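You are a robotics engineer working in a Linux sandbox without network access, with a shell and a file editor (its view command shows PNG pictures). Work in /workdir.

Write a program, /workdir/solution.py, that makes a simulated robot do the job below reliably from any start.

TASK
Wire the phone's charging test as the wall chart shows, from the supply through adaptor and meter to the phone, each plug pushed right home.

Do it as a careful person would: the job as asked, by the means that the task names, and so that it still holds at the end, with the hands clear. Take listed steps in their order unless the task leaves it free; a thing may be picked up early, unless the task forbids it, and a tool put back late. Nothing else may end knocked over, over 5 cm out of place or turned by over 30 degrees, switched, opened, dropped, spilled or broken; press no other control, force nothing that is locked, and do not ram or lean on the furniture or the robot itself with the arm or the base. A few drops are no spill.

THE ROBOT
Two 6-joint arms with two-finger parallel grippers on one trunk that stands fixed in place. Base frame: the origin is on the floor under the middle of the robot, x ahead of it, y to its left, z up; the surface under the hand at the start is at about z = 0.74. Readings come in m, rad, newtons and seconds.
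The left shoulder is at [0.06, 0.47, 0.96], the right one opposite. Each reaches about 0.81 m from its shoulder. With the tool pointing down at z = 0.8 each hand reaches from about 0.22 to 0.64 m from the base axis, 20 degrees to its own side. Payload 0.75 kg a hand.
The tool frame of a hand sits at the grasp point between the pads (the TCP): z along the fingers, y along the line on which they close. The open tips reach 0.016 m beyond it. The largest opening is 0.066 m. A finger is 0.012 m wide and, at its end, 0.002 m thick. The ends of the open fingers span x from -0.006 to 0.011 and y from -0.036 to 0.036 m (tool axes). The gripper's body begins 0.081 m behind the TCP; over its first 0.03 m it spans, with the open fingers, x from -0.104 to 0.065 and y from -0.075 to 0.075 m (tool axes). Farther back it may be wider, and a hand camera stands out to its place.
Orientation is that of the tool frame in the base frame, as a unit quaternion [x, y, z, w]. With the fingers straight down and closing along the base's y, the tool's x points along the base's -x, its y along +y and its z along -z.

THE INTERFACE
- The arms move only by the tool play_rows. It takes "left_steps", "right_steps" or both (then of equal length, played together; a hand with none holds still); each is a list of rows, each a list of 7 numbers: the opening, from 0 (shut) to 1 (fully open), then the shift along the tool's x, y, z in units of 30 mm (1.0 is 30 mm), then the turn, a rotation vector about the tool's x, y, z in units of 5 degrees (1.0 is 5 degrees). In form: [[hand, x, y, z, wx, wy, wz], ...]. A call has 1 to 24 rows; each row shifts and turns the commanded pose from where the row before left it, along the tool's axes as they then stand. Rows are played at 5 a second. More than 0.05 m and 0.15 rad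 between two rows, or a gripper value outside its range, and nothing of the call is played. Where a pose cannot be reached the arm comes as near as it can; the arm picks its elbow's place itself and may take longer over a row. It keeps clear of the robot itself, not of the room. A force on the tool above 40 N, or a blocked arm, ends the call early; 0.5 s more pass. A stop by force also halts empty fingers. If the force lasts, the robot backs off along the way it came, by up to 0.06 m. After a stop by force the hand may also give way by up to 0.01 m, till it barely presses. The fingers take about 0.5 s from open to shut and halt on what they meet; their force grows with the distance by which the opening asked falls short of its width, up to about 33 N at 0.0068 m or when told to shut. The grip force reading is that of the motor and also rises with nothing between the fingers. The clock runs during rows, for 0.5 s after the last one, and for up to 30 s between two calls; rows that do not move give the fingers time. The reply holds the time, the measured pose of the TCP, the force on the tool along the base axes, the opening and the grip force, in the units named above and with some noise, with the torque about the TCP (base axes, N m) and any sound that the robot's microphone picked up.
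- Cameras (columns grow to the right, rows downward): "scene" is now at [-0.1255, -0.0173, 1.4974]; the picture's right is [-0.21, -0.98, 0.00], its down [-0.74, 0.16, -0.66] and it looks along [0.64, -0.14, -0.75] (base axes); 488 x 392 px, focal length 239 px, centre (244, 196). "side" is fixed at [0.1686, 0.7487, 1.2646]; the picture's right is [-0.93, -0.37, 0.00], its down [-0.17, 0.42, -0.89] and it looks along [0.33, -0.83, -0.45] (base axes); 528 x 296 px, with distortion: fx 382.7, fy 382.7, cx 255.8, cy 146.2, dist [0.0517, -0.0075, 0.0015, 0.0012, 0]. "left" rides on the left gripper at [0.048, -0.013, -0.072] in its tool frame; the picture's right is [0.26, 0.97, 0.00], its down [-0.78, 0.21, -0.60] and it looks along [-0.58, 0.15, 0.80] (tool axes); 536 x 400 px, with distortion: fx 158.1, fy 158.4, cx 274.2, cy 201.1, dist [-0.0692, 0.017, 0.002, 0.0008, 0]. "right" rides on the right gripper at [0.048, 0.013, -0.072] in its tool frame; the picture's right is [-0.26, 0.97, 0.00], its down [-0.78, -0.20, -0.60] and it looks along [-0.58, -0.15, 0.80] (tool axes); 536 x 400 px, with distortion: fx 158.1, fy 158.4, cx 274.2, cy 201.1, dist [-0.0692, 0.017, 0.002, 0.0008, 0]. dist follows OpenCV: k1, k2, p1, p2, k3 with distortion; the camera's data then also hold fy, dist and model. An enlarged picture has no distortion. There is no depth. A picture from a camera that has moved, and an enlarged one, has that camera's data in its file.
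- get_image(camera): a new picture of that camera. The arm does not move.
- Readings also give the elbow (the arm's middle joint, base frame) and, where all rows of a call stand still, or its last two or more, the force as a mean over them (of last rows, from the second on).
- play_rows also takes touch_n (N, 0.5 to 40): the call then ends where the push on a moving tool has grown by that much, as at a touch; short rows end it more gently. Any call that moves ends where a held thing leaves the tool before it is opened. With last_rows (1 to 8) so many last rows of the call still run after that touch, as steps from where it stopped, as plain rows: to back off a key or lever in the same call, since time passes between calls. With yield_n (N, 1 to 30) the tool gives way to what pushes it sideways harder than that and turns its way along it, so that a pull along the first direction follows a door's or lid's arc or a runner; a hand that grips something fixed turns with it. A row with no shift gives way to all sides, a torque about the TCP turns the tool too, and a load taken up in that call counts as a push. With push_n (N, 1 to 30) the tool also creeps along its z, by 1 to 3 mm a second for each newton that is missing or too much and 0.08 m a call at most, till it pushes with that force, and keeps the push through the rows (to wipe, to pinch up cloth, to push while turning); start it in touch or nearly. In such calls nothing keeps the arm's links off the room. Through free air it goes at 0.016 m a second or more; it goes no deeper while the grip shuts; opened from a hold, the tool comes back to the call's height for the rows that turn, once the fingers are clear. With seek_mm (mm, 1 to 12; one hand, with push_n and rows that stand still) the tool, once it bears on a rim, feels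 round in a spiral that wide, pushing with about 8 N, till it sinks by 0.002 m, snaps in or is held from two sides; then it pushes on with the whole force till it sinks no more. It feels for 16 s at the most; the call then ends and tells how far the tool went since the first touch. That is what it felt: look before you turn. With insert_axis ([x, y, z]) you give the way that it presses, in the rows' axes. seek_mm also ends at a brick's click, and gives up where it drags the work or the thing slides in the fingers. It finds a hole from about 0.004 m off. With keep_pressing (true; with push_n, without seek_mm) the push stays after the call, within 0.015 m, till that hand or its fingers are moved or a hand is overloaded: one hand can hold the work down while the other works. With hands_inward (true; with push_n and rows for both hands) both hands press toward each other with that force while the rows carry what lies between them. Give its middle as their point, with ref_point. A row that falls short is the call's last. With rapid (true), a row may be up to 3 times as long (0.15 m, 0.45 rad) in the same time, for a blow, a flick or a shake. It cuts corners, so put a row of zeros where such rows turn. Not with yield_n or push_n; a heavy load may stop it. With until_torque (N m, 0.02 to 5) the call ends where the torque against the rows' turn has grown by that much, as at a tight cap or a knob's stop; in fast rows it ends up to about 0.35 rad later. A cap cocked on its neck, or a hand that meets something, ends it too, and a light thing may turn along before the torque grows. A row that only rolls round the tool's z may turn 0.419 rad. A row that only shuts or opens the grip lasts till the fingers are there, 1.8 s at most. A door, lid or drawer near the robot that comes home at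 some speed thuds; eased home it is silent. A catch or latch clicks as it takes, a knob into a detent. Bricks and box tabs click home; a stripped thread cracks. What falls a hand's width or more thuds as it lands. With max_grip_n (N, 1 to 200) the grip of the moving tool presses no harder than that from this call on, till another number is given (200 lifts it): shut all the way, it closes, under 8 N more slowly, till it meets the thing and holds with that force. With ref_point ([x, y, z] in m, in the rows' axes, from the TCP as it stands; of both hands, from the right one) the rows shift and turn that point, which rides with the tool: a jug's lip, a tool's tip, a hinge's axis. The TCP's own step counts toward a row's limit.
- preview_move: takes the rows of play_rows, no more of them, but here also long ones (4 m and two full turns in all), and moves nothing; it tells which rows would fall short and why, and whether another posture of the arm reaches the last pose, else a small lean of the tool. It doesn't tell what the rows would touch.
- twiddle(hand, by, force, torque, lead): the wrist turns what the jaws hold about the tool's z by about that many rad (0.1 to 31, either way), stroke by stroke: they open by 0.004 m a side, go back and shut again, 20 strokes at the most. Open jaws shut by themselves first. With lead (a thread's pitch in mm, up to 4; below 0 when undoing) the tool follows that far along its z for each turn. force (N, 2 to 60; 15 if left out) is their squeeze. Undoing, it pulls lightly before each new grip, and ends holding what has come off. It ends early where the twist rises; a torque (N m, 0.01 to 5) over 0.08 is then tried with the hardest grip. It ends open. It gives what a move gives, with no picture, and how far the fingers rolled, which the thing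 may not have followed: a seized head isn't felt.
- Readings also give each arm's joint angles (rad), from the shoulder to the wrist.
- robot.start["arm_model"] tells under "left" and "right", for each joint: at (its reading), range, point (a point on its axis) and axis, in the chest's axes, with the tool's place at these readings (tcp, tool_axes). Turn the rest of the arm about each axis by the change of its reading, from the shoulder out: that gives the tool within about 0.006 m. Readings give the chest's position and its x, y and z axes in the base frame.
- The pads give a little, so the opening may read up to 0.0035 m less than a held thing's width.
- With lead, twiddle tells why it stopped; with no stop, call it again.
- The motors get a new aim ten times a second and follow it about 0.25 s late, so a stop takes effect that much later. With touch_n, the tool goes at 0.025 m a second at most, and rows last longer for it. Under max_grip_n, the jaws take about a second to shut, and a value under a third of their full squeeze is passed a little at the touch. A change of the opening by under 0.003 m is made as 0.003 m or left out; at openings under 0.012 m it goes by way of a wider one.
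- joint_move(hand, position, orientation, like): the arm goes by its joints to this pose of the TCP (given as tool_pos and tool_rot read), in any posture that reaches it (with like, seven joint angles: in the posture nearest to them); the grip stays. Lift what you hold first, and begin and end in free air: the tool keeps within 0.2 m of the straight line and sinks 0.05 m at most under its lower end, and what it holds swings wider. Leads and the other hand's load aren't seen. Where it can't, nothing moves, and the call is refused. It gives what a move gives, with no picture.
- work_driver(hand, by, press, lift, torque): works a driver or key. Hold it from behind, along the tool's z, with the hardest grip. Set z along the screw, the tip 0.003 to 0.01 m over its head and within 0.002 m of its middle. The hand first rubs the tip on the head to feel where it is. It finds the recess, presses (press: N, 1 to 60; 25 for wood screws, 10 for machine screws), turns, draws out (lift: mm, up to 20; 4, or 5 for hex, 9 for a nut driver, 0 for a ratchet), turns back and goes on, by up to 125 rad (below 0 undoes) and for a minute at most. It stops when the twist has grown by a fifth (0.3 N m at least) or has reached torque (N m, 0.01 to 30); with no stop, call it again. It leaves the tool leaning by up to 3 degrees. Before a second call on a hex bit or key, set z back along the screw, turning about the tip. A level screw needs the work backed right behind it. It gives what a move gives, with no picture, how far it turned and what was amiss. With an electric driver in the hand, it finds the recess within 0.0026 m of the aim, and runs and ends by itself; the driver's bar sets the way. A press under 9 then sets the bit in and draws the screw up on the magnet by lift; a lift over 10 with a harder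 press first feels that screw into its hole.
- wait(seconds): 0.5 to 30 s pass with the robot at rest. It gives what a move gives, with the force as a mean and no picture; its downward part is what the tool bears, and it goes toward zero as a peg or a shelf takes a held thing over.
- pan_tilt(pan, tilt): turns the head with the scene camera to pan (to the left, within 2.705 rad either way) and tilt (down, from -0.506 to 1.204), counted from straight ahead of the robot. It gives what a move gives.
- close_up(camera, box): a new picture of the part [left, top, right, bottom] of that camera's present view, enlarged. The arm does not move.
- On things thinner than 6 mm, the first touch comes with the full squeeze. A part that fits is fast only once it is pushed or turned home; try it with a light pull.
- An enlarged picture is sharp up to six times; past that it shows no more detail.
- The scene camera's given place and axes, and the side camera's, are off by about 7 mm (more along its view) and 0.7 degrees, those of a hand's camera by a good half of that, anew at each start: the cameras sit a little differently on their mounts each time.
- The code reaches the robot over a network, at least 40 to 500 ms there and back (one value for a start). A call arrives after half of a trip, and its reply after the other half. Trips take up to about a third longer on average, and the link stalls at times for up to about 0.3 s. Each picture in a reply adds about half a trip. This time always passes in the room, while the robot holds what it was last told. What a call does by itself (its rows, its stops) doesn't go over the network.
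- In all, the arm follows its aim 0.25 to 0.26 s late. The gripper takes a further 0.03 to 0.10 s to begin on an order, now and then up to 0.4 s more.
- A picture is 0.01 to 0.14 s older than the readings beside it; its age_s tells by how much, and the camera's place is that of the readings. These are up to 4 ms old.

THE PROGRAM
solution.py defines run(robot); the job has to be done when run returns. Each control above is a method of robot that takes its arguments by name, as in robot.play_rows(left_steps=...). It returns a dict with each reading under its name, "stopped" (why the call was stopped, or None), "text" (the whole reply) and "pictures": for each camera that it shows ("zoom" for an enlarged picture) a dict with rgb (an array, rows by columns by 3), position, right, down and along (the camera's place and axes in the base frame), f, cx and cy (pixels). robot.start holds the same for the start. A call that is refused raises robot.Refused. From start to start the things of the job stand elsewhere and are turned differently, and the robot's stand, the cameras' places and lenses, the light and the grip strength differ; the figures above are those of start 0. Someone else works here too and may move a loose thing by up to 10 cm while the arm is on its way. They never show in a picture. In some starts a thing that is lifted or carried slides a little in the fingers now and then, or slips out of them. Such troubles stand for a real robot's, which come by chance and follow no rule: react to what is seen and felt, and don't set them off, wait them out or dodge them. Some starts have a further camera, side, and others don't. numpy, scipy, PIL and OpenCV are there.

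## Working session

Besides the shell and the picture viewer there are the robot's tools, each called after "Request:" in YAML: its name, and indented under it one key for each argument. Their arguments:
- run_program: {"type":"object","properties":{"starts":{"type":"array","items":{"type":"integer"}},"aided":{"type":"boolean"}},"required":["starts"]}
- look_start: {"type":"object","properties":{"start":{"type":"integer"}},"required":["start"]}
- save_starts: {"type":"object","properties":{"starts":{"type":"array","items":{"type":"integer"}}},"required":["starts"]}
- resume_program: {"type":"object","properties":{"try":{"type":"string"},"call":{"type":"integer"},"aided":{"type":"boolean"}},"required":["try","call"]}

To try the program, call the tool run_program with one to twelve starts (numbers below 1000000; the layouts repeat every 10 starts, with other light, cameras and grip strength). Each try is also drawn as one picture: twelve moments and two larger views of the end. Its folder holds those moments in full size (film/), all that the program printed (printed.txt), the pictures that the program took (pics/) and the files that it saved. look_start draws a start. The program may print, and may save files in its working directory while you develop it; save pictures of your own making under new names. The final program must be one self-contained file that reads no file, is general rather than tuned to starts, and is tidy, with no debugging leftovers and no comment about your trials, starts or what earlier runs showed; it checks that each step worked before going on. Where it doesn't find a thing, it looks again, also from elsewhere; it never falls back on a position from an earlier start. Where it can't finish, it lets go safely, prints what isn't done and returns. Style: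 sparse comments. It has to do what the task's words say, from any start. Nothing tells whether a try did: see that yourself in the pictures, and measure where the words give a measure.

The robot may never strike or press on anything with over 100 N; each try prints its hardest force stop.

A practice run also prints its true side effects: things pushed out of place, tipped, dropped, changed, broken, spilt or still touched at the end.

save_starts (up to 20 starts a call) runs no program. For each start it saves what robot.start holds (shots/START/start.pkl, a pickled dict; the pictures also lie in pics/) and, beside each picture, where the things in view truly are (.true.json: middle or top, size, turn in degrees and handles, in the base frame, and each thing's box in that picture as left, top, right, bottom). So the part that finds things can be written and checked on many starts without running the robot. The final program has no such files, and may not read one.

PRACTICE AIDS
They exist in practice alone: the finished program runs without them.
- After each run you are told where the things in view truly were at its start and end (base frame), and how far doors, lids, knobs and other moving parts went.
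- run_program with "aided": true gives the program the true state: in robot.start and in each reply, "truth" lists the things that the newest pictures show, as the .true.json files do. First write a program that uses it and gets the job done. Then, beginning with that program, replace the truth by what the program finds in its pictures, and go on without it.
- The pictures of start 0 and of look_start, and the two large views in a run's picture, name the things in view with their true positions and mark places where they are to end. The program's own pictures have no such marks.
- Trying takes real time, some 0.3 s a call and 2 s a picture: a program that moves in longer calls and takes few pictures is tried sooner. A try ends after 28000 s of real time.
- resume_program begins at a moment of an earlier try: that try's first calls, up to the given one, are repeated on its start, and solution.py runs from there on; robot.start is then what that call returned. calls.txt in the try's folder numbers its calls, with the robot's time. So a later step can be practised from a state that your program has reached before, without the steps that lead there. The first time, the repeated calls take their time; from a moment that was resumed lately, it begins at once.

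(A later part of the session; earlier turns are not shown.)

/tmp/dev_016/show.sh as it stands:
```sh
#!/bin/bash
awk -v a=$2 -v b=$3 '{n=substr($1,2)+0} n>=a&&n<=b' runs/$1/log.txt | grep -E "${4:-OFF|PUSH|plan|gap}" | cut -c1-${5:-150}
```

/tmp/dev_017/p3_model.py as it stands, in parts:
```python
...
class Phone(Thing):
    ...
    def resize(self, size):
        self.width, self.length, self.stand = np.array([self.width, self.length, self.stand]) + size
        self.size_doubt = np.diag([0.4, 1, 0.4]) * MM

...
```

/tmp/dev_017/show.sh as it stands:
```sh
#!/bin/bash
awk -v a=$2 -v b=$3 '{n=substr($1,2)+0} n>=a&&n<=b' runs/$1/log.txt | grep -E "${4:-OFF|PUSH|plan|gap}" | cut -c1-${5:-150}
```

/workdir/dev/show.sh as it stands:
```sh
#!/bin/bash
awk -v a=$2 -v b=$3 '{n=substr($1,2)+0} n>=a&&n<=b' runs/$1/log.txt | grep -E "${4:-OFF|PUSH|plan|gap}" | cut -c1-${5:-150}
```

```bash
cd /workdir; cat dev/p9_dbg.py; cat dev/p3_model.py
```

```text
import pickle as _pk, time as _time, os as _os
np.set_printoptions(precision=2, suppress=True, linewidth=200)
_S = dict(n=0, k=0, log=open("log.txt", "w") if _os.path.basename(_os.getcwd()) != "workdir" else open("/tmp/log.txt", "w"), clock=0, calls=[])


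def _fmt(x):
    if isinstance(x, (float, np.floating)):
        return "%.3g" % x
    if isinstance(x, np.ndarray) and x.dtype.kind == "f":
        big = np.abs(x).max() if x.size else 0
        return "[" + " ".join(("%.1f" if big > 3.5 else "%.2f" if big > 0.8 else "%.3f") % v for v in x.ravel()) + "]"
    if isinstance(x, (tuple, list)):
        return "(" + " ".join(_fmt(v) for v in x) + ")"
    return str(x)


def note(*a):
    print("[%d]" % _S["n"], *[_fmt(x) for x in a], file=_S["log"], flush=True)


def record(arm, reply, q, expected):
    _S["calls"].append(dict(n=_S["n"], side=arm.side, aim=arm.aim, q=q, expected=expected, way=arm.way, sag=arm.sag, command=arm.command, stopped=reply["stopped"],
                            **{k: np.array(reply[arm.side + "_" + k]) for k in ("wrist_force", "wrist_torque", "tool_pos", "tool_rot", "opening")}))
    _pk.dump(_S["calls"], open("moves.pkl", "wb"))


def sketch(name, view, fit, *a):
    _S["k"] += 1
    note("#%d" % _S["k"], name, fit and fit.support(), *a)
    im = (255 * (view.rgb[..., ::-1] / 255.0) ** 0.75).astype(np.uint8)
    im = np.ascontiguousarray(np.where(view.hidden[..., None] > 0, (im * 0.85 + np.array([30, 0, 20])).astype(np.uint8), im))
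    if fit:
        for u, g in zip(np.vstack([v.pixels(at) for v, at in fit.drawn] + [np.zeros((0, 2))]), fit.agreement):
            if np.abs(u).max() < 3000:
                cv2.circle(im, (int(u[0] * 8), int(u[1] * 8)), 6, (255, 255, 0) if g > 0.35 else (255, 0, 255), -1, cv2.LINE_AA, 3)
    cv2.imwrite("s%03d_%s.jpg" % (_S["k"], name), im, [cv2.IMWRITE_JPEG_QUALITY, 88])


def picture(job, step, found):
    ov = job.table
    im = np.zeros(ov.source.shape + (3,), np.uint8)
    for k, (v, uv) in enumerate(zip(ov.views, ov.pixels)):
        im[ov.source == k] = sample(v.rgb, uv)[ov.source == k]
    im = np.ascontiguousarray(np.where(ov.seen[..., None], im, im // 3)[::-1, ::-1, ::-1])

    def px(p):
        ij = (np.asarray(p)[:2] - ov.places[0, 0, :2]) / ov.CELL
        return int(round(ov.source.shape[1] - 1 - ij[1])), int(round(ov.source.shape[0] - 1 - ij[0]))
    for T in found:
        cv2.arrowedLine(im, px(carry(T, 0.016 * X)), px(carry(T, 0.03 * X)), (255, 255, 0), 1, tipLength=0.5)
    cv2.putText(im, "%d %s %s" % (_S["n"], step.colour, step.device.name), (3, 280), 0, 0.5, (255, 255, 255))
    cv2.imwrite("t%04d.jpg" % _S["n"], im, [cv2.IMWRITE_JPEG_QUALITY, 92])


def keep(hand, view):
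    _S.setdefault("looks", []).append(dict(n=_S["n"], side=hand.side, mount=hand.camera.mount, pose=hand.pose, seen=hand.seen, held=hand.held, place=hand.place, gap=hand.gap,
                                           device=hand.step.device.name, label=hand.step.label, kind=hand.plug.kind, colour=hand.colour, snapped=hand.robot.snapped))
    _pk.dump(_S["looks"], open("looks.pkl", "wb"))


class watch:
    def __init__(self, robot):
        self._r, self.start, self.Refused = robot, robot.start, robot.Refused

    def __getattr__(self, name):
        def call(**kw):
            r = getattr(self._r, name)(**kw)
            _S["n"] += 1
            _S["clock"] = r.get("clock", _S["clock"])
            extra = [l for l in r["text"].split("\n") if l and not l.startswith(("left", "right", "chest", "head", "clock", "stops so far"))]
            if extra and name in ("play_rows", "joint_move", "wait"):
                note("TEXT", extra)
            return r
        return call


# ---------------------------------------------------------------- what the things look like

MAT, RIM, HOLE = (215, 135, 50), (155, 145, 140), (52, 33, 14)
BLUE, YELLOW, WHITE = (42, 64, 112), (158, 120, 9), (192, 182, 172)
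RED, BLACK, GREY = (165, 32, 18), (36, 25, 18), (100, 100, 85)
TABLE, SOCKET_HEIGHT = 0.74, 42.4 * MM


def silhouette(low, high, radius, eye, colours, tag="case", gap=4 * MM, ways=(0, 1, 2)):
    """Outline of a box with rounded edges as seen from eye."""
    low, high = np.array(low, float), np.array(high, float)
    lines = []
    for k in ways:
        i, j = (k + 1) % 3, (k + 2) % 3
        for si, sj in ((1, 1), (1, -1), (-1, 1), (-1, -1)):
            core = np.array([high[n] - radius if s > 0 else low[n] + radius for n, s in ((i, si), (j, sj))])
            to_eye = eye[[i, j]] - core
            turn = np.arccos(min(radius / np.linalg.norm(to_eye), 1))
            for angle in np.arctan2(to_eye[1], to_eye[0]) + np.array([turn, -turn]):
                out = np.zeros(3)
                out[[i, j]] = np.cos(angle), np.sin(angle)
                if out[i] * si >= 0 and out[j] * sj >= 0:
                    a, b = np.zeros((2, 3))
                    a[[i, j]] = b[[i, j]] = core + radius * out[[i, j]]
                    a[k], b[k] = low[k] + radius, high[k] - radius
                    lines.append(line(a, b, out, colours, tag=tag, gap=gap))
    return sum(lines, edges(np.zeros((0, 3)), X, Y))


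def slot(centre, wide, high, face, tag):
    return frame_of(centre, wide, high, (HOLE, RIM, face), 0.6 * MM, tag, gap=0.8 * MM)


def jack(centre, radius, ring, face, tag, inner=2.75 * MM):
    return (circle(centre, inner, (HOLE, RIM, ring), 0.6 * MM, tag, 16)
            + circle(centre, radius, (ring, RIM, face) if face is BLUE else (ring, face), 0.6 * MM * (face is BLUE), tag))


class Solid:
    """A convex body that hides what lies behind it."""

    def __init__(self, corners):
        self.corners = np.asarray(corners)
        self.planes = np.unique(np.round(ConvexHull(self.corners).equations, 6), axis=0)

    def hides(self, points, eye, margin=0.4 * MM):
        here = points @ self.planes[:, :3].T + self.planes[:, 3] - margin
        there = self.planes[:, :3] @ eye + self.planes[:, 3] - margin
        cut = here / np.where(np.abs(here - there) > 1e-9, here - there, 1e-9)
        enter = np.where(here > 0, np.where(there > 0, 2, cut), 0).max(1)
        return enter < np.where((here <= 0) & (there > 0), cut, 1).min(1)


class Tube(Solid):
    """A bar along x. Each end is (x, width, height, corner radius) in mm."""

    def __init__(self, back, front, flats=3):
        quarter = np.r_[np.zeros(flats), np.linspace(0, np.pi / 2, 7), np.full(flats, np.pi / 2)]
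        reach_z = np.minimum((np.arange(len(quarter)) + 0.5) / (flats + 0.5), 1)
        reach_y = reach_z[::-1]

        def around(y, z):
            return np.stack([np.zeros(4 * len(y)), np.r_[y, -y[::-1], -y, y[::-1]], np.r_[z, z[::-1], -z, -z[::-1]]], 1)

        self.out = around(np.cos(quarter), np.sin(quarter))
        self.back, self.front = (MM * (x * X + around(reach_y * (w / 2 - r), reach_z * (h / 2 - r)) + r * self.out)
                                 for x, w, h, r in (back, front))
        self.run = np.cross(X, self.out)
        self.normal = unit(np.cross(self.run, self.front - self.back))
        self.corners = np.vstack([self.back, self.front])
        sides = np.c_[self.normal, -np.sum(self.normal * self.back, 1)]
        self.planes = np.vstack([sides, [-1, 0, 0, back[0] * MM], [1, 0, 0, -front[0] * MM]])
        self.spaced = np.linalg.norm(self.back - np.roll(self.back, 1, 0), axis=1) > 1e-5

    def outline(self, eye, colours, tag, ends=(True, True), count=16):
        facing = np.sum(self.normal * (eye - self.back), 1)
        parts = []
        for i in np.flatnonzero(facing * np.roll(facing, 1) < 0):
            share = facing[i] / (facing[i] - facing[i - 1])
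            a, b, out = (v[i] + share * (v[i - 1] - v[i]) for v in (self.back, self.front, self.normal))
            parts.append(edges(a + np.outer(np.linspace(0.06, 0.94, count), b - a), unit(b - a), out, colours, tag=tag))
        for ring, way, wanted in ((self.back, -X, ends[0]), (self.front, X, ends[1])):
            open_end = way @ (eye - ring[0]) > 0
            across = self.normal if open_end else np.tile(way, (len(ring), 1))
            rim = self.spaced & wanted & ((facing > 0) != open_end)
            crease = self.spaced & wanted & open_end & (facing > 0)
            parts.append(edges(ring[rim], self.run[rim], across[rim], colours, tag=tag))
            parts.append(edges(ring[crease], self.run[crease], across[crease], tag="crease"))
        return sum(parts[1:], parts[0])


def mean_over(zone):
    return zone / zone.sum()


class Thing:
    size_doubt = np.zeros((0, 0))

    def stretch(self, part, size):
        return 0


class Box(Thing):
    """A device. Its frame stands on the table under the middle of its front, x pointing into it."""

    def __init__(self, name, size, radius, colour, foot, sockets, marks=()):
        self.name, self.radius, self.colour, self.foot = name, radius * MM, colour, foot
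        self.low, self.high = MM * np.array([0, -size[1] / 2, 1]), MM * np.array([size[0], size[1] / 2, size[2]])
        self.sockets = {label: np.array([0, y * MM, SOCKET_HEIGHT]) for label, (y, _) in sockets.items()}
        marks = [draw(self.sockets[label], colour, label) for label, (_, draw) in sockets.items()] + list(marks)
        self.marks = sum(marks[1:], marks[0])

    def edges(self, T):
        case = silhouette(self.low, self.high, self.radius, inv(T)[:3, 3], (self.colour, MAT), gap=3 * MM)
        low, high = case.at[:, 2] < 5 * MM, case.at[:, 2] > self.high[2] - self.radius
        foot, top = case[low], case[high]
        return (case[~low & ~high] + edges(foot.at, foot.along, foot.across, (self.colour, self.foot), tag="foot")
                + edges(top.at, top.along, top.across, tag="top") + self.marks)


class Phone(Thing):
    """The phone on its stand, in a frame like a Box's."""

    name, FRAME, GLASS = "phone", (80, 80, 105), (38, 38, 38)

    def __init__(self):
        self.low, self.high = MM * np.array([0, -48, 0]), MM * np.array([160, 48, 50])
        self.sockets = {"IN": SOCKET_HEIGHT * Z}
        self.width, self.length, self.stand = 73.5 * MM, 158 * MM, 60 * MM

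    def edges(self, T):
        eye = inv(T)[:3, 3]
        upright = pose((0.5 * MM + self.length / 2) * X, np.array([Z, Y, -X]).T)
        plan = self.width / MM, self.length / MM, 9.0
        slab, slab_eye = Tube((38.2, *plan), (46.0, *plan), 6), carry(inv(upright), eye)
        case = slab.outline(slab_eye, None, "case", count=4)
        case = case[case.tag == "case"].moved(upright)
        block = (14.9 * MM, -self.stand / 2, 0.3 * MM), (0.12, self.stand / 2, 0.036), 1.2 * MM, eye
        stand = (silhouette(*block, ((29, 25, 25), (56, 35, 17)), "stand", 1.5 * MM, ways=(1,))
                 + silhouette(*block, ((32, 27, 26), (85, 55, 25)), "stand", 1.5 * MM, ways=(2,)))
        stand = stand[(stand.at[:, 0] < 0.019) & ~slab.hides(carry(inv(upright), stand.at), slab_eye, 2 * MM)]
        glass = line(MM * np.array([0.9, -24, 46.4]), MM * np.array([0.9, 24, 46.4]), X,
                     (self.FRAME, RIM, self.GLASS), 0.6 * MM, "glass")
        return (case[np.abs(case.at[:, 0] - 0.073) > 0.033] + stand + glass
                + narrow_slot(self.sockets["IN"], self.FRAME, "IN"))


def wide_slot(centre, face, tag):
    return slot(centre, 13.8 * MM, 6.25 * MM, face, tag)


def narrow_slot(centre, face, tag):
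    return slot(centre, 10.15 * MM, 4.2 * MM, face, tag)


def make_devices():
    def jack_of(ring, radius):
        return lambda centre, face, tag: jack(centre, radius * MM, ring, face, tag)

    knobs = [circle(MM * np.array([0, y, 78.4]), 11.27 * MM, (BLACK, WHITE), tag="knob") for y in (-28, 28)]
    volts = frame_of(122.2 * MM * Z, 103.4 * MM, 45.2 * MM, (BLACK, WHITE), 0, "display", 2 * MM, 4 * MM)
    reading = frame_of(70.3 * MM * Z, 68.2 * MM, 20.8 * MM, (GREY, BLACK, YELLOW), MM, "display", 2 * MM)
    return [Box("supply", (200, 126.2, 155), 4.3, WHITE, (60, 34, 12),
                {"-": (25, jack_of(BLACK, 8.13)), "+": (-25, jack_of(RED, 8.13))}, knobs + [volts]),
            Box("adaptor", (89.2, 159, 76.8), 4.6, BLUE, (90, 52, 18),
                {"-": (51.8, jack_of(BLACK, 8.63)), "+": (5, jack_of(RED, 8.63)), "OUT": (-49.8, wide_slot)}),
            Box("meter", (68.4, 114.2, 95.9), 4.85, YELLOW, (60, 34, 12),
                {"IN": (29.7, narrow_slot), "OUT": (-29.7, wide_slot)}, [reading]),
            Phone()]


class Plug(Thing):
    """Its frame lies in the middle of the body's front, x along the pin."""

    spacing, stray, tilt_doubt, least_match, least_support = 15, 0.05, (7, 6), 0.6, 0.6

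    def __init__(self, kind, width, height, length, pin, play, most_roll):
        self.play, self.most_roll, self.grip_heights = np.array(play) * MM, most_roll * DEG, [5 * MM]
        self.kind, self.width, self.height, self.length = kind, width * MM, height * MM, length * MM
        self.pin = pin[0] * MM
        self.body = Tube((-length, width, height, 2.7), (0, width, height, 2.7))
        self.sleeve = Tube((-length - 9.5, 4.6, 4.6, 2.3), (-length, 6.8, 6.8, 3.4))
        self.cord = Tube((-length - 35, 16, 16, 8), (-length - 9, 4, 4, 2))
        self.metal = Tube((0, *pin[1:]), pin)
        self.screen = None

    def __str__(self):
        return self.kind + " plug"

    def edges(self, T):
        eye = inv(T)[:3, 3]
        body = self.body.outline(eye, None, "body", count=20)
        sleeve = self.sleeve.outline(eye, None, "sleeve", (False, False), 10)
        whole = (body[~self.sleeve.hides(body.at, eye) & ~self.cord.hides(body.at, eye)]
                 + sleeve[~self.body.hides(sleeve.at, eye)])
        return whole[~self.screen(carry(T, whole.at))] if self.screen else whole

    def match(self, x, y, own, bare):
        """Weighs its colour round the body's middle: about 1 over a plug with its cord behind it, far less elsewhere."""
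        ahead, y = np.abs(x) - self.length / 2, np.abs(y)
        outside = np.maximum(ahead, y - self.width / 2)
        around = (outside > 5 * MM) & (outside < 10 * MM) & ((x > -self.length / 2) | (y > 7 * MM))
        tail = (np.abs(ahead - 22 * MM) < 7 * MM) & (y < 9 * MM)
        return own(mean_over(outside < 0) - mean_over(around)) + np.clip(own(-2 * np.sign(x) * mean_over(tail)), -0.15, 0.15)


class Cord(Thing):
    """A piece of a lead's cord, in a frame like a plug's. Its bend is fitted; its height has to be felt."""

    width, height, length = 3.6 * MM, 3.6 * MM, 22 * MM
    spacing, stray, tilt_doubt, least_match, least_support = 7, 0.025, (0.1, 1), 0.25, 0.6
    most_roll, grip_heights, size_doubt = 0, MM * np.arange(0, -15, -3), np.array([[1.5 * MM]])
    body = Tube((-22, 3.6, 3.6, 1.8), (0, 3.6, 3.6, 1.8))

    def __str__(self):
        return "cord"

    def edges(self, T):
        return self.body.outline(inv(T)[:3, 3], None, "body", (False, False), 40)

    def stretch(self, part, size):
        return np.outer((2 * part.at[:, 0] / self.length + 1) ** 2 * size[0], Y)

    def match(self, x, y, own, bare):
        """The share of its colour along the middle, where the mat is bare to both sides."""
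        along, y = np.abs(x) < 0.55 * self.length, np.abs(y)
        sides = bare(mean_over(along & (y > 4 * MM) & (y < 14 * MM)))
        thin = mean_over(along & (y < 1.4 * MM)) - 3 * mean_over(along & (y > 3.8 * MM) & (y < 5.5 * MM))
        return own(thin) * np.clip(10 * sides - 8.5, 0, 1)


class Blot(Thing):
    """A plug's outline in a picture that is bright where it has the plug's colour."""

    def __init__(self, plug):
        self.plug, self.stretch = plug, plug.stretch

    def edges(self, T):
        whole, eye = self.plug.edges(T), inv(T)[:3, 3]
        backed = self.plug.body.hides(2 * whole.at - eye, eye)
        whole = whole[(whole.tag == "body") | ((whole.tag == "sleeve") & ~backed)]
        whole.first[:] = -1
        return whole


TEST = Plug("test", 11, 11, 28, (16, 4, 4, 2), (0.8, 0.8), 6)
WIDE = Plug("wide", 17, 9, 24, (9, 12, 4.5, 0.3), (1.5, 1.0), 25)
NARROW = Plug("narrow", 12.7, 8.2, 23, (7, 8.6, 2.8, 0.3), (1.4, 0.9), 25)
CORD = Cord()
GRIP_POINT = pose(-11 * MM * X)
HALF_TURN = pose(axes=rot(np.pi * Z))


class Fingers(Thing):
    """The finger tips in the tool's frame."""

    TIP = np.array([[8.7, 0, 16.9], [8.7, 1.8, 16.9], [-1.2, 0, 16.5], [-1.2, 1.8, 16.5]])
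    ROOT = np.array([[15.9, 3.6, -20], [15.9, 18.5, -20], [-14.1, 3.6, -20], [-14.1, 18.5, -20]])
    KNUCKLE = np.array([[x, y, z] for x, y, z in ((17, 8, -24), (19, 30, -22), (20, 40, -30), (22, 42, -55), (22, 6, -55),
                                                  (-22, 6, -55), (-22, 42, -55), (-18, 40, -28))])

    def __init__(self, opening):
        def both(points):
            return [(MM * points + opening / 2 * Y) * (1, side, 1) for side in (1, -1)]

        self.corners = both(np.vstack([self.TIP, self.ROOT]))
        self.bodies = both(np.vstack([self.TIP, self.TIP + 1.6 * (self.ROOT - self.TIP)])) + both(self.KNUCKLE)

    def edges(self, T):
        eye, parts, colours = inv(T)[:3, 3], [], ((50, 35, 28), MAT)
        for side, (back_in, back_out, front_in, _, _, root_out, root_in, _) in zip((1, -1), self.corners):
            parts.append(line(back_out, (back_out + 3 * root_out) / 4, side * Y, colours, gap=MM))
            parts.append(line(back_in, back_out, Z, colours, gap=0.5 * MM))
            if side * (eye[1] - back_in[1]) < 6 * MM:
                parts += [line(back_in, front_in, Z, colours, gap=MM), line(front_in, root_in, -X, colours, gap=MM)]
        return sum(parts[1:], parts[0])
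```

```bash
cd /workdir; dev/show.sh 021_start16 36 82 'held|device|gap|settle|PREG' 150 | head -60
```

```text
[36] settle 1.77 [-3.7 2.2 10.9]
[38] gap 10 [0.10 -0.90 -0.40]
[40] #16 held (0.793 94) [-0.760 0.633 -0.316] [1.5 -3.6 -3.1]
[42] #17 held (0.792 93) [0.200 0.002 -0.503] [-0.03 0.81 -0.13]
[42] #18 device (0.808 223) [2.82 3.23 0.77] [-0.72 -0.85 -0.86] (0.739 44)
[45] #19 held (0.771 94) [-0.031 0.000 0.252] [0.025 -0.387 -0.044]
[45] #20 device (0.777 92) [-3.9 -2.6 -2.6] [-0.51 1.45 -0.99] (0.676 7)
[47] #21 held (0.787 94) [0.006 -0.018 -0.330] [-0.020 0.616 -0.079]
[47] #22 device (0.781 97) [-0.07 2.38 -1.16] [0.078 0.130 -0.026] (0.694 14)
[49] #23 held (0.76 93) [0.038 -0.004 -0.017] [-0.016 -0.011 -0.071]
[49] #24 device (0.794 92) [0.302 0.313 0.301] [0.085 -0.072 -0.024] (0.729 9)
[51] #25 held (0.787 95) [0.002 0.065 0.063] [0.048 -0.118 0.068]
[51] #26 device (0.797 91) [0.202 -0.574 0.457] [0.029 -0.007 -0.007] (0.712 15)
[53] #27 held (0.757 95) [0.004 0.017 0.125] [0.013 -0.292 0.010]
[53] #28 device (0.793 86) [0.363 -0.132 0.432] [0.038 -0.042 0.003] (0.753 11)
[55] #29 held (0.811 95) [-0.024 0.127 0.284] [0.089 -0.510 0.288]
[55] #30 device (0.775 86) [-0.28 0.42 -0.83] [0.010 0.020 0.009] (0.682 11)
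[58] #31 held (0.776 96) [-0.051 -0.012 0.446] [0.03 -0.89 -0.01]
[58] #32 device (0.786 85) [-0.381 0.141 -0.222] [-0.008 0.042 -0.002] (0.685 8)
[60] #33 held (0.785 95) [-0.049 0.003 -0.015] [0.058 0.060 0.034]
[60] #34 device (0.775 91) [0.723 -0.145 0.375] [0.015 -0.038 -0.008] (0.689 13)
[63] #35 held (0.762 96) [-0.053 0.079 -0.064] [0.088 0.202 0.158]
[63] #36 device (0.794 85) [0.190 0.245 0.413] [-0.008 -0.049 0.039] (0.671 8)
[65] #37 held (0.81 96) [0.051 0.035 0.020] [0.070 -0.190 0.084]
[65] #38 device (0.777 87) [-0.743 -0.383 -0.769] [0.020 0.055 -0.041] (0.611 10)
[68] #39 held (0.8 97) [0.023 0.067 0.097] [0.037 -0.236 0.114]
[68] #40 device (0.783 93) [0.128 0.352 0.371] [0.086 -0.043 -0.027] (0.761 11)
[70] #41 held (0.773 97) [0.004 0.057 -0.098] [0.071 0.171 0.128]
[70] #42 device (0.808 92) [0.455 -0.128 0.107] [-0.051 0.001 -0.009] (0.759 12)
[73] #43 held (0.762 97) [0.017 -0.028 0.113] [-0.000 -0.261 -0.056]
[73] #44 device (0.804 85) [-0.302 0.269 0.046] [-0.299 -0.011 0.166] (0.737 8)
[75] #45 held (0.784 97) [-0.011 0.009 0.004] [0.004 -0.043 0.013]
[75] #46 device (0.802 85) [0.493 -0.591 0.424] [0.272 -0.075 -0.172] (0.61 8)
[78] #47 held (0.797 97) [-0.022 0.075 -0.170] [0.035 0.386 0.160]
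[78] #48 device (0.764 95) [-0.75 0.94 -0.50] [-0.077 0.041 0.068] (0.49 6)
[80] #49 held (0.795 97) [0.023 0.041 -0.168] [-0.037 0.328 0.043]
[80] #50 device (0.781 92) [0.225 -0.409 0.052] [0.067 0.007 -0.062] (0.728 15)
[82] #51 held (0.831 97) [0.065 0.033 0.108] [-0.034 -0.349 0.043]
[82] #52 device (0.772 92) [0.18 -0.95 0.36] [-0.031 -0.015 -0.029] (0.657 8)
```

```bash
cd /workdir/runs/021_start16; python3 ../../dev/mont.py /tmp/m.png 2 s036_device.jpg s048_device.jpg s035_held.jpg s047_held.jpg; cat ../../dev/mont.py
```

```text
import sys,cv2,numpy as np
def mont(files,out,cols=3,size=(536,400)):
    ims=[]
    for f in files:
        im=cv2.imread(f) if isinstance(f,str) else f
        k=min(size[0]/im.shape[1],size[1]/im.shape[0])
        im=cv2.resize(im,None,fx=k,fy=k,interpolation=cv2.INTER_AREA if k<1 else cv2.INTER_CUBIC)
        c=np.zeros((size[1],size[0],3),np.uint8); c[:im.shape[0],:im.shape[1]]=im[:size[1],:size[0]]
        if isinstance(f,str): cv2.putText(c,f.split('/')[-1][:-4],(3,14),0,0.5,(0,255,255),1)
        ims.append(c)
    while len(ims)%cols: ims.append(ims[0]*0)
    cv2.imwrite(out,np.vstack([np.hstack(ims[i:i+cols]) for i in range(0,len(ims),cols)]))
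if __name__=='__main__':
    mont(sys.argv[3:],sys.argv[1],int(sys.argv[2]))
```

View /tmp/m.png

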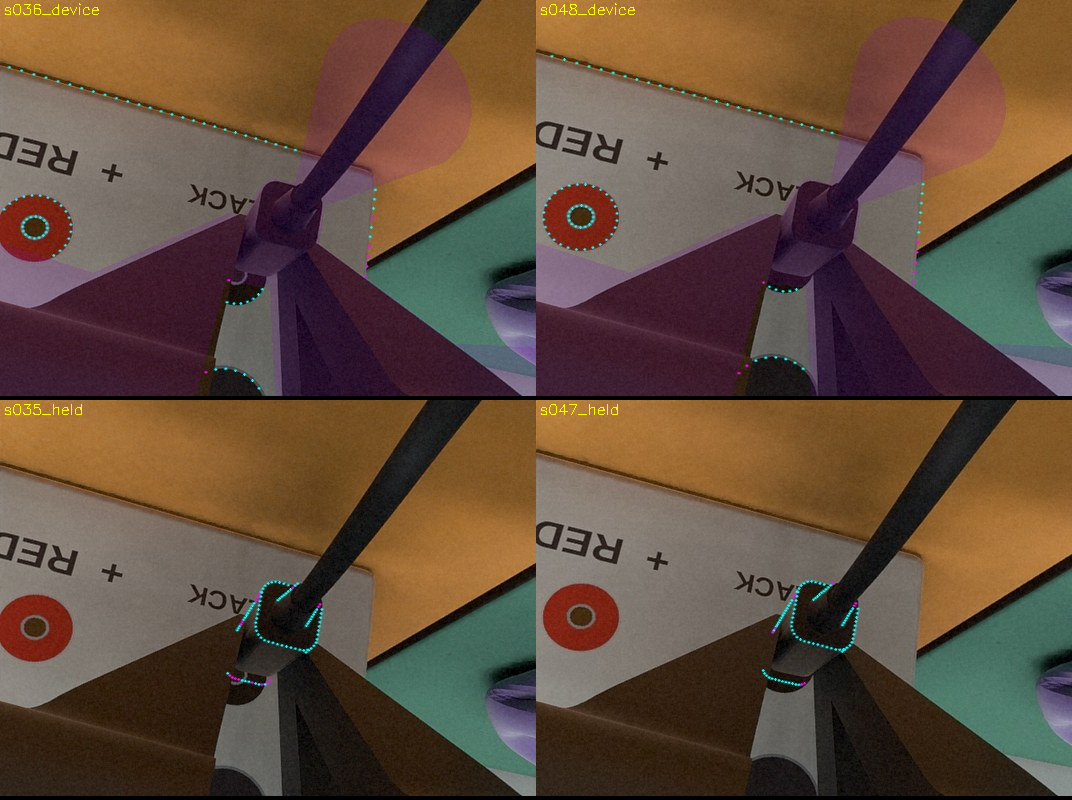

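```bash
cd /workdir/runs/021_start16; cat ../../dev/zs.py; python3 - <<'E'
import cv2,numpy as np
ims=[]
for f in ['s016_held.jpg','s017_held.jpg','s019_held.jpg','s047_held.jpg']:
    im=cv2.imread(f); print(im.shape)
    h,w=im.shape[:2]
    c=im[int(h*.38):int(h*.85),int(w*.33):int(w*.68)]
    c=(255*(c/255.)**0.7).astype(np.uint8)
    ims.append(cv2.resize(c,(536,540),interpolation=cv2.INTER_CUBIC))
cv2.imwrite('/tmp/m.png',np.vstack([np.hstack(ims[:2]),np.hstack(ims[2:])]))
E
```

```text
import sys; sys.path.insert(0,'/workdir/dev')
from dbg import *
run='/workdir/runs/'+sys.argv[1]; ims=[]
for c in sys.argv[3:]:
    im=cv2.imread(zoomfile(run,int(c))); im=(255*(im/255.)**0.8).astype(np.uint8); cv2.putText(im,c,(3,16),0,0.6,(0,255,255),2); ims.append(im)
mont(ims,'/tmp/m.png',int(sys.argv[2]),(500,392))
(396, 536, 3)
(396, 536, 3)
(396, 536, 3)
(396, 536, 3)
```

View /tmp/m.png

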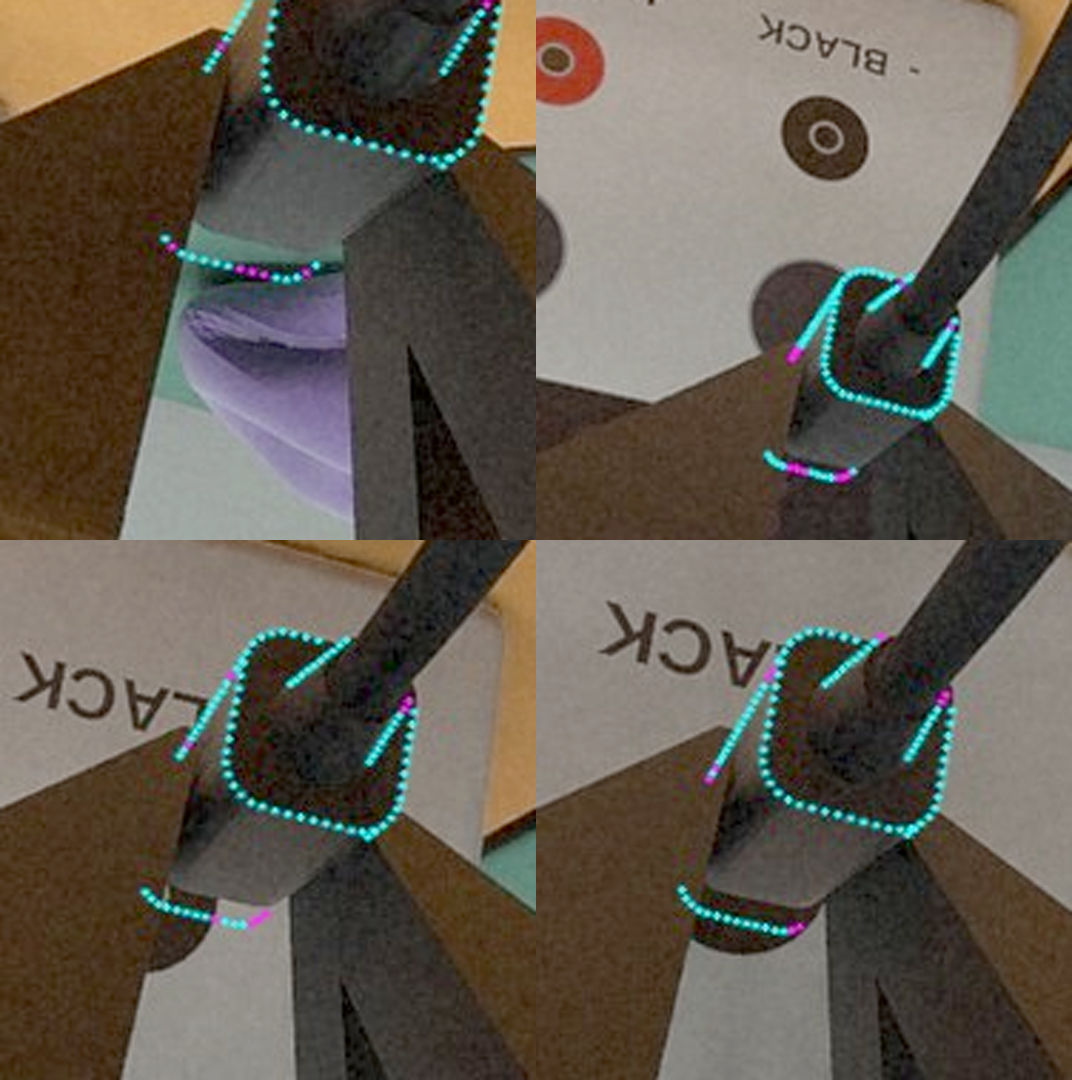

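```bash
cd /workdir; cat dev/p2_fit.py; sed -n 1,114p dev/p1_geom.py
```

```text
# ---------------------------------------------------------------- fitting outlines to pictures

COARSE = (12, 8, 5, 3, 2, 1.5)


class Edges:
    """Points on outlines. Going across one (along `across`) the tone changes by `first`,
    and `width` farther on by `second`; with neither given, any change will do."""

    FIELDS = ("at", "along", "across", "width", "first", "second", "tag")

    def __init__(self, *values):
        self.__dict__.update(zip(self.FIELDS, values))

    def __add__(self, other):
        return Edges(*(np.concatenate([getattr(self, k), getattr(other, k)]) for k in self.FIELDS))

    def __getitem__(self, keep):
        return Edges(*(getattr(self, k)[keep] for k in self.FIELDS))

    def __len__(self):
        return len(self.at)

    def moved(self, T):
        R = T[:3, :3].T
        return Edges(carry(T, self.at), self.along @ R, self.across @ R, self.width, self.first, self.second, self.tag)


def edges(at, along, across, colours=None, width=0.0, tag=""):
    n = len(at)
    steps = np.zeros((2, 3))
    if colours:
        steps[:len(colours) - 1] = np.diff(tone(colours), axis=0)
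    return Edges(at, *(np.broadcast_to(v, (n, 3)) for v in (along, across)), np.full(n, width),
                 np.tile(steps[0], (n, 1)), np.tile(steps[1], (n, 1)), np.full(n, tag, "U12"))


def line(a, b, across, colours=None, width=0.0, tag="", gap=2 * MM):
    a, b = np.array(a, float), np.array(b, float)
    n = max(3, int(np.linalg.norm(b - a) / gap))
    return edges(a + np.outer((np.arange(n) + 0.5) / n, b - a), unit(b - a), across, colours, width, tag)


def circle(centre, radius, colours, width=0.0, tag="", n=28):
    angle = (np.arange(n) + 0.5) * 2 * np.pi / n
    out = np.outer(np.cos(angle), Y) + np.outer(np.sin(angle), Z)
    return edges(centre + radius * out, np.cross(X, out), out, colours, width, tag)


def frame_of(centre, wide, high, colours, width=0.0, tag="", corner=0.6 * MM, gap=2 * MM):
    sides = []
    for out, reach, run, half in ((Y, wide, Z, high), (-Y, wide, Z, high), (Z, high, Y, wide), (-Z, high, Y, wide)):
        middle, end = centre + out * reach / 2, run * (half / 2 - corner)
        sides.append(line(middle - end, middle + end, out, colours, width, tag, gap))
    return sum(sides[1:], sides[0])


def lay(view, shape):
    """Pixel, picture normal and half band width of each edge point (camera frame)."""
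    uv = view.pixels(shape.at)
    run = unit(view.pixels(shape.at + 1e-4 * shape.along) - uv)
    normal = np.stack([run[:, 1], -run[:, 0]], 1)
    scale = np.sum((view.pixels(shape.at + 1e-4 * shape.across) - uv) * normal, 1) / 1e-4
    return uv, normal * np.where(scale < 0, -1, 1)[:, None], np.abs(scale) * shape.width / 2


def likeness(shape, first, second, half):
    """Filter response and its quality (0 to 1) for the tone changes found at the two borders of each edge."""
    banded, blur = shape.second.any(-1)[:, None], np.exp(-half ** 2 / 1.2)[:, None]
    a = (shape.first + blur * shape.second)[:, None]
    b = (banded * (shape.second + blur * shape.first))[:, None]
    expected = np.sqrt(np.sum(a * a + b * b, -1))
    found = np.sqrt(np.sum(first * first, -1) + banded * np.sum(second * second, -1))
    response = np.where(expected > 0, np.sum(a * first + b * second, -1) / np.maximum(expected, 1e-6), found)
    cosine = np.clip(response / np.maximum(found, 1e-6), 0, 1)
    return response, np.tanh(np.maximum(response, 0) / (0.08 + 0.18 * expected)) * cosine ** 4


def measure(view, shape, reach):
    """Finds each edge point along its normal, within about `reach` pixels."""
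    uv, normal, half = lay(view, shape)
    span = int(np.ceil(2.5 * reach)) + 2
    offsets = np.arange(-span, span + 1.0)
    run = np.stack([-normal[:, 1], normal[:, 0]], 1)

    def change(shift):
        at = uv[:, None] + (offsets + shift[:, None])[..., None] * normal[:, None]
        return sum(k * sample(view.tone, at + d * normal[:, None] + s * run[:, None])
                   for d, k in ((-2, -1), (-1, -1), (1, 1), (2, 1)) for s in (-1.3, 0, 1.3)) / 6

    response, quality = likeness(shape, change(-half), change(half), half)
    before, here, after = response[:, :-2], response[:, 1:-1], response[:, 2:]
    where = offsets[1:-1] + 0.5 * (before - after) / np.minimum(before - 2 * here + after, -1e-6)
    peak = (here > before) & (here >= after)
    merit = peak * quality[:, 1:-1] * np.sqrt(np.maximum(here, 0)) * np.exp(-0.5 * np.minimum((where / reach) ** 2, 50))
    best = np.arange(len(uv)), merit.argmax(1)
    found = uv + np.clip(where[best], -span, span)[:, None] * normal
    return found, normal, quality[:, 1:-1][best] * peak[best] * view.sees(found)


class Fit:
    """Pose of a thing in the camera's frame, with the support that it has in the pictures.
    The columns of `doubt` are the ways in which pose and (from the seventh row on) size may be off."""

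    def __init__(self, views, thing, start, doubt, reaches=(8, 5, 3, 2, 1.5), seed=None):
        def placed(state, part):
            step = doubt @ state
            return carry(start @ nudge(step[:6]), part.at + thing.stretch(part, step[6:]))

        def misses(state):
            return np.concatenate([np.sum((view.pixels(placed(state, part)) - uv) * normal, 1)
                                   for view, part, uv, normal, _ in found])

        state = np.zeros(doubt.shape[1]) if seed is None else np.array(seed, float)
        for reach in reaches:
            T = start @ nudge((doubt @ state)[:6])
            whole, found = thing.edges(T), []
            for view in views:
                part = whole[view.sees(view.pixels(placed(state, whole)))]
                if len(part):
                    seen = part.moved(T)
                    seen.at = placed(state, part)
                    found.append((view, part, *measure(view, seen, reach)))
            if not found:
                break
            quality = np.concatenate([f[4] for f in found])
            for _ in range(4):
                miss = misses(state)
                slope = np.stack([misses(state + d) - miss for d in 0.01 * np.eye(len(state))], 1) / 0.01
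                weight = quality / (1 + (miss / (0.6 * reach)) ** 2) ** 2 / max(1.0, 0.5 * reach) ** 2
                information = slope.T @ (weight[:, None] * slope) + np.eye(len(state))
                state = state - np.linalg.solve(information, slope.T @ (weight * miss) + state)
        step = doubt @ state
        self.state, self.pose, self.size = state, start @ nudge(step[:6]), step[6:]
        self.drawn = [(f[0], placed(state, f[1])) for f in found]  #dbg
        self.tags = np.concatenate([f[1].tag for f in found]) if found else np.zeros(0, "U12")
        self.agreement = quality * np.exp(-0.5 * (misses(state) / 1.2) ** 2) if found else np.zeros(0)
        self.score, self.merit = self.agreement.sum() - 0.5 * state @ state, np.sum(self.agreement - 0.4)
        self.doubt = doubt @ np.linalg.cholesky(np.linalg.inv(information)) if found else doubt

    def support(self, tag=None):
        """Mean agreement of the points in view, and how many these are."""
        agreement = self.agreement if tag is None else self.agreement[self.tags == tag]
        return agreement.sum() / max(len(agreement), 1), len(agreement)


def search(views, thing, start, doubt, tries=3, reaches=(6, 4, 3, 2, 1.5)):
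    """Fit from the picture shifts at which the shape matches best."""
    view = views[0]
    whole = thing.edges(start)
    part = whole[np.all(np.abs(view.pixels(carry(start, whole.at)) - view.size / 2) < 0.6 * view.size, axis=1)]
    if len(part) < 6:
        return Fit(views, thing, start, doubt, reaches)
    part = part[np.linspace(0, len(part) - 1, min(len(part), 160)).astype(int)]
    uv, normal, half = lay(view, part.moved(start))
    middle = part.at.mean(0)
    slope = np.stack([view.pixels(carry(start @ nudge(0.01 * d[:6]), middle)) for d in doubt.T], 1)
    slope = (slope - view.pixels(carry(start, middle))[:, None]) / 0.01
    scatter = slope @ slope.T + np.eye(2)
    limit = np.minimum(2.6 * np.sqrt(np.diag(scatter)), 150)
    pitch = max(2.0, limit.max() / 25)
    grid = np.stack(np.meshgrid(*(np.arange(-(k // pitch), k // pitch + 1) * pitch for k in limit)), -1)
    shifts = grid.reshape(-1, 2)
    soft = cv2.GaussianBlur(view.tone, (0, 0), 0.6 * pitch)
    at = uv[:, None] + shifts

    def change(shift):
        return (sample(soft, at + ((shift + pitch)[:, None] * normal)[:, None])
                - sample(soft, at + ((shift - pitch)[:, None] * normal)[:, None]))

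    score = np.sum(likeness(part, change(-half), change(half), half / pitch)[1] * view.sees(at), 0)
    score = score * np.exp(-0.02 * np.sum(shifts @ np.linalg.inv(scatter) * shifts, 1))
    score = score.reshape(grid.shape[:2]).astype(np.float32)
    peaks = np.flatnonzero(score >= cv2.dilate(score, np.ones((5, 5), np.uint8)))
    peaks = peaks[np.argsort(-score.ravel()[peaks])[:tries]]
    fits = [Fit(views, thing, start, doubt, reaches, slope.T @ np.linalg.solve(scatter, shifts[k])) for k in peaks]
    return max(fits, key=lambda fit: fit.score)
"""Wires the charging test: supply -> adaptor -> meter -> phone."""
import copy
import re
from collections import namedtuple
from functools import partial
from itertools import product

import cv2
import numpy as np
from scipy.linalg import block_diag
from scipy.spatial import ConvexHull
from scipy.spatial.transform import Rotation

MM = 0.001
DEG = np.pi / 180
X, Y, Z = np.eye(3)


# ---------------------------------------------------------------- poses

def rot(vector):
    return Rotation.from_rotvec(vector).as_matrix()


def rotvec(matrix):
    return Rotation.from_matrix(matrix[:3, :3]).as_rotvec()


def pose(place=(0, 0, 0), axes=np.eye(3)):
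    T = np.eye(4)
    T[:3, :3], T[:3, 3] = axes, place
    return T


def inv(T):
    return pose(-T[:3, :3].T @ T[:3, 3], T[:3, :3].T)


def carry(T, points):
    return np.asarray(points) @ T[:3, :3].T + T[:3, 3]


def nudge(step):
    return pose(step[:3], rot(step[3:]))


def step_of(T):
    return np.r_[T[:3, 3], rotvec(T)]


def unit(v):
    return v / np.maximum(np.linalg.norm(v, axis=-1, keepdims=True), 1e-12)


def plane(xs, ys, z):
    return np.stack(np.meshgrid(xs, ys, [z], indexing="ij"), -1)[:, :, 0]


def spread(mm, deg, frame=np.eye(4)):
    """Square root of the covariance of a pose that may shift along and turn about the axes of frame."""
    R, p = frame[:3, :3], frame[:3, 3]
    adjoint = np.block([[R, np.cross(p, R.T).T], [np.zeros((3, 3)), R]])
    return adjoint * np.r_[np.ones(3) * mm * MM, np.ones(3) * deg * DEG]


# ---------------------------------------------------------------- pictures

def tone(rgb):
    return np.log(np.asarray(rgb, np.float32) + 12)


class View:
    def __init__(self, picture):
        self.rgb = np.ascontiguousarray(picture["rgb"])
        self.size = np.array(self.rgb.shape[1::-1])
        self.f = np.array([picture["f"], picture.get("fy", picture["f"])])
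        self.centre = np.array([picture["cx"], picture["cy"]]) - 0.5
        self.dist = np.array(picture.get("dist", np.zeros(5)), float)
        axes = np.array([picture[k] for k in ("right", "down", "along")]).T
        self.pose = pose(picture["position"], Rotation.from_matrix(axes).as_matrix())
        self.tone = tone(cv2.GaussianBlur(self.rgb.astype(np.float32), (0, 0), 0.7))
        self.hidden, self.likeness = np.zeros(self.rgb.shape[:2], np.uint8), None

    def pixels(self, points):
        """Points in the camera's frame -> pixels."""
        points = np.asarray(points)
        xy = np.clip(points[..., :2] / np.maximum(points[..., 2:], 1e-3), -8, 8)
        if self.dist.any():
            k1, k2, p1, p2, k3 = self.dist
            x, y = xy[..., 0], xy[..., 1]
            r2 = x * x + y * y
            k = 1 + r2 * (k1 + r2 * (k2 + r2 * k3))
            xy = np.stack([x * k + 2 * p1 * x * y + p2 * (r2 + 2 * x * x),
                           y * k + p1 * (r2 + 2 * y * y) + 2 * p2 * x * y], -1)
        return xy * self.f + self.centre

    def sees(self, uv, margin=3):
        inside = np.all((uv >= margin) & (uv <= self.size - 1 - margin), axis=-1)
        at = np.clip(np.round(uv).astype(int), 0, self.size - 1)
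        return inside & (self.hidden[at[..., 1], at[..., 0]] == 0)

    def hide(self, points, margin):
        """Marks what lies behind a convex body, given by its corners in the camera's frame."""
        hull = cv2.convexHull(np.round(self.pixels(points)).astype(np.int32))
        cv2.fillConvexPoly(self.hidden, hull, 1)
        cv2.polylines(self.hidden, [hull], True, 1, max(1, int(2 * margin * self.f[0])))


def sample(image, uv):
    flat = np.asarray(uv, np.float32).reshape(-1, 2)
    rows = -(-len(flat) // 1024)
    grid = np.resize(flat, (rows, 1024, 2))
    out = cv2.remap(image, grid, None, cv2.INTER_LINEAR, borderMode=cv2.BORDER_REPLICATE)
    return out.reshape(rows * 1024, -1)[:len(flat)].reshape(np.shape(uv)[:-1] + image.shape[2:])
```

```bash
cd /workdir; dev/show.sh 021_start20 16 75 'held|OFF|PUSH|gap' 120 | head -50; dev/show.sh 021_start20 140 190 'held|OFF|PUSH|gap' 120 | head -40
```

```text
[30] gap 10.1 [0.10 1.20 0.00]
[32] #12 held (0.8 101) [-2.02 0.31 1.13] [0.05 -1.33 1.02]
[34] #13 held (0.814 99) [0.398 0.088 0.180] [0.012 -0.695 -0.048]
[34] OFF [-38.6 2.4 74.7] [-6.1 0.7 3.5] [5.4 -5.3 -3.2]
[37] #15 held (0.811 99) [-0.168 -0.059 -0.252] [-0.037 0.548 -0.029]
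[37] OFF [-19.8 0.7 -4.3] [0.27 0.85 -0.02] [-5.2 3.6 3.8]
[39] #17 held (0.792 98) [-0.039 -0.102 0.035] [-0.024 0.012 -0.246]
[39] OFF [-3.14 -0.49 1.35] [0.018 -0.094 -0.354] [-6.4 4.8 3.4]
[41] #19 held (0.795 98) [0.056 -0.025 -0.009] [-0.030 -0.102 -0.119]
[41] OFF [-3.28 0.25 -0.30] [-0.095 -0.208 0.254] [-5.3 4.6 4.3]
[43] #21 held (0.778 98) [0.008 -0.010 0.014] [-0.034 -0.036 -0.085]
[43] OFF [1.26 -0.99 -1.06] [-0.524 0.306 0.032] [-10.6 1.5 4.6]
[45] #23 held (0.786 98) [-0.042 -0.022 0.016] [-0.038 0.026 -0.048]
[45] OFF [1.29 -0.82 0.27] [-0.271 0.131 0.418] [-13.3 3.0 5.3]
[47] #25 held (0.771 98) [0.038 -0.017 -0.013] [-0.029 -0.059 -0.049]
[47] OFF [0.82 1.09 0.91] [0.293 0.075 -0.471] [-12.1 6.1 3.7]
[48] PUSH 8
[49] #27 held (0.78 98) [-0.019 -0.000 0.004] [-0.037 0.016 -0.023]
[49] OFF [1.00 0.34 0.47] [-0.174 0.261 0.226] [-20.3 7.8 9.5]
[52] #29 held (0.788 97) [0.001 -0.020 0.011] [-0.015 -0.061 -0.051]
[52] OFF [0.89 0.39 -0.19] [-0.122 0.034 0.061] [-11.4 2.3 4.6]
[53] PUSH 8
[54] #31 held (0.786 98) [0.018 0.015 -0.017] [-0.003 0.010 0.022]
[54] OFF [1.11 -0.33 -0.53] [0.122 0.262 -0.306] [-19.4 8.4 6.7]
[55] PUSH 11
[56] #33 held (0.769 97) [-0.024 -0.015 0.026] [-0.012 -0.018 -0.016]
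[56] OFF [0.85 -1.23 -0.62] [0.271 0.117 -0.368] [-20.4 7.8 6.8]
[59] #35 held (0.795 97) [-0.022 -0.009 0.002] [-0.029 -0.000 -0.030]
[59] OFF [0.84 0.02 0.41] [0.197 0.133 -0.314] [-10.6 1.9 4.3]
[60] PUSH 8
[61] #37 held (0.776 97) [0.034 0.019 -0.011] [0.012 -0.068 0.018]
[61] OFF [1.10 -0.23 -0.01] [0.177 0.199 -0.062] [-20.7 8.2 9.0]
[62] PUSH 11
[63] #39 held (0.786 98) [-0.040 0.004 0.025] [0.001 0.026 0.026]
[63] OFF [1.05 -0.52 -0.41] [0.461 0.285 -0.340] [-18.9 5.6 3.4]
[64] PUSH 14
[65] #41 held (0.786 98) [0.023 -0.008 0.002] [-0.034 -0.088 -0.018]
[65] OFF [1.04 -1.08 -0.38] [-0.055 0.164 0.111] [-25.5 6.0 6.0]
[66] PUSH 17
[67] #43 held (0.778 98) [-0.005 0.032 -0.004] [0.004 0.024 0.082]
[67] OFF [1.23 -1.42 -0.75] [0.603 0.243 -0.506] [-26.7 6.6 3.9]
[68] PUSH 20
[69] #45 held (0.766 98) [0.003 -0.002 -0.013] [0.011 0.021 0.004]
[69] OFF [1.24 -2.28 -0.70] [0.597 0.313 -0.563] [-29.7 7.9 3.3]
[72] #47 held (0.787 98) [-0.008 -0.007 -0.002] [0.022 -0.011 -0.051]
[72] OFF [0.76 1.42 -0.03] [-0.132 0.028 0.281] [-9.1 1.5 3.9]
[74] #49 held (0.783 97) [-0.002 -0.023 0.004] [0.024 0.005 -0.048]
[74] OFF [0.700 -0.015 -0.388] [0.097 -0.020 -0.204] [-10.3 4.4 3.9]
[75] PUSH 8
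[147] gap 9.8 [0.00 -2.20 0.70]
[149] #99 held (0.831 95) [0.45 0.17 1.07] [-0.29 -1.31 0.23]
[151] #100 held (0.828 92) [0.359 0.087 0.102] [0.029 -0.397 0.033]
[151] OFF [-35.4 -2.9 77.3] [-0.55 -1.64 0.17] [2.0 -3.2 -5.5]
[154] #102 held (0.816 94) [-0.273 -0.064 -0.129] [0.014 0.432 -0.032]
[154] OFF [-19.8 -0.1 -1.7] [0.113 0.605 -0.113] [-5.4 3.6 4.3]
[156] #104 held (0.795 94) [0.069 -0.019 -0.003] [0.031 -0.174 -0.037]
[156] OFF [-2.55 -0.22 0.91] [0.028 -0.254 -0.125] [-6.7 5.1 3.9]
[158] #106 held (0.767 94) [-0.078 -0.006 0.019] [0.014 0.259 0.006]
[158] OFF [-2.95 -0.32 1.10] [-0.041 0.145 -0.075] [-6.9 4.8 3.0]
[160] #108 held (0.775 94) [-0.110 -0.022 0.065] [-0.013 0.082 -0.032]
[160] OFF [1.34 -1.12 0.03] [-0.216 0.212 0.285] [-12.2 2.9 4.3]
[162] #110 held (0.785 94) [-0.003 -0.016 0.014] [0.009 -0.111 -0.026]
[162] OFF [1.22 -1.13 -0.17] [-0.090 0.013 0.129] [-15.2 4.6 4.1]
[164] #112 held (0.782 94) [-0.048 -0.012 0.017] [0.006 0.030 -0.001]
[164] OFF [1.22 -1.59 -0.45] [0.019 0.252 0.113] [-9.5 1.5 3.6]
[166] #114 held (0.783 94) [0.025 0.008 -0.018] [0.006 -0.022 0.011]
[166] OFF [1.13 -0.77 0.70] [-0.276 0.075 0.191] [-13.0 3.7 5.3]
[168] #116 held (0.787 94) [0.047 0.001 -0.014] [-0.013 -0.076 -0.010]
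[168] OFF [1.18 0.36 0.24] [0.114 -0.016 -0.198] [-15.0 7.1 4.9]
[169] PUSH 8
[170] #118 held (0.791 94) [0.007 0.031 0.006] [-0.013 -0.096 0.076]
[170] OFF [1.56 -0.29 -0.76] [0.007 0.240 0.220] [-24.0 10.5 7.3]
[171] PUSH 11
[172] #120 held (0.784 95) [-0.021 0.010 0.020] [0.011 -0.022 0.073]
[172] OFF [1.63 -0.54 -1.14] [0.166 0.407 0.022] [-24.3 7.8 6.0]
[173] PUSH 14
[174] #122 held (0.79 96) [-0.079 0.019 0.024] [0.002 0.073 0.107]
[174] OFF [1.62 -1.05 -1.38] [0.071 0.408 0.207] [-28.8 10.2 4.8]
[175] PUSH 17
[176] #124 held (0.785 98) [0.082 0.065 -0.006] [-0.005 -0.314 0.355]
[176] OFF [1.95 -1.45 -1.48] [0.047 0.149 0.574] [-28.3 7.2 5.4]
[177] PUSH 20
[178] #126 held (0.786 98) [0.014 0.074 -0.039] [-0.001 0.069 0.171]
[178] OFF [1.76 -2.25 -1.49] [0.701 0.180 -0.371] [-33.6 9.6 4.9]
[181] #128 held (0.777 98) [-0.025 -0.003 0.012] [0.001 0.069 -0.040]
[181] OFF [1.75 1.60 -0.19] [-0.055 -0.088 0.170] [-13.1 4.3 4.4]
[182] PUSH 8
[183] #130 held (0.79 98) [0.001 -0.011 0.016] [0.029 -0.080 -0.044]
[183] OFF [1.90 0.12 -1.61] [0.009 0.391 -0.112] [-24.9 11.6 7.8]
```

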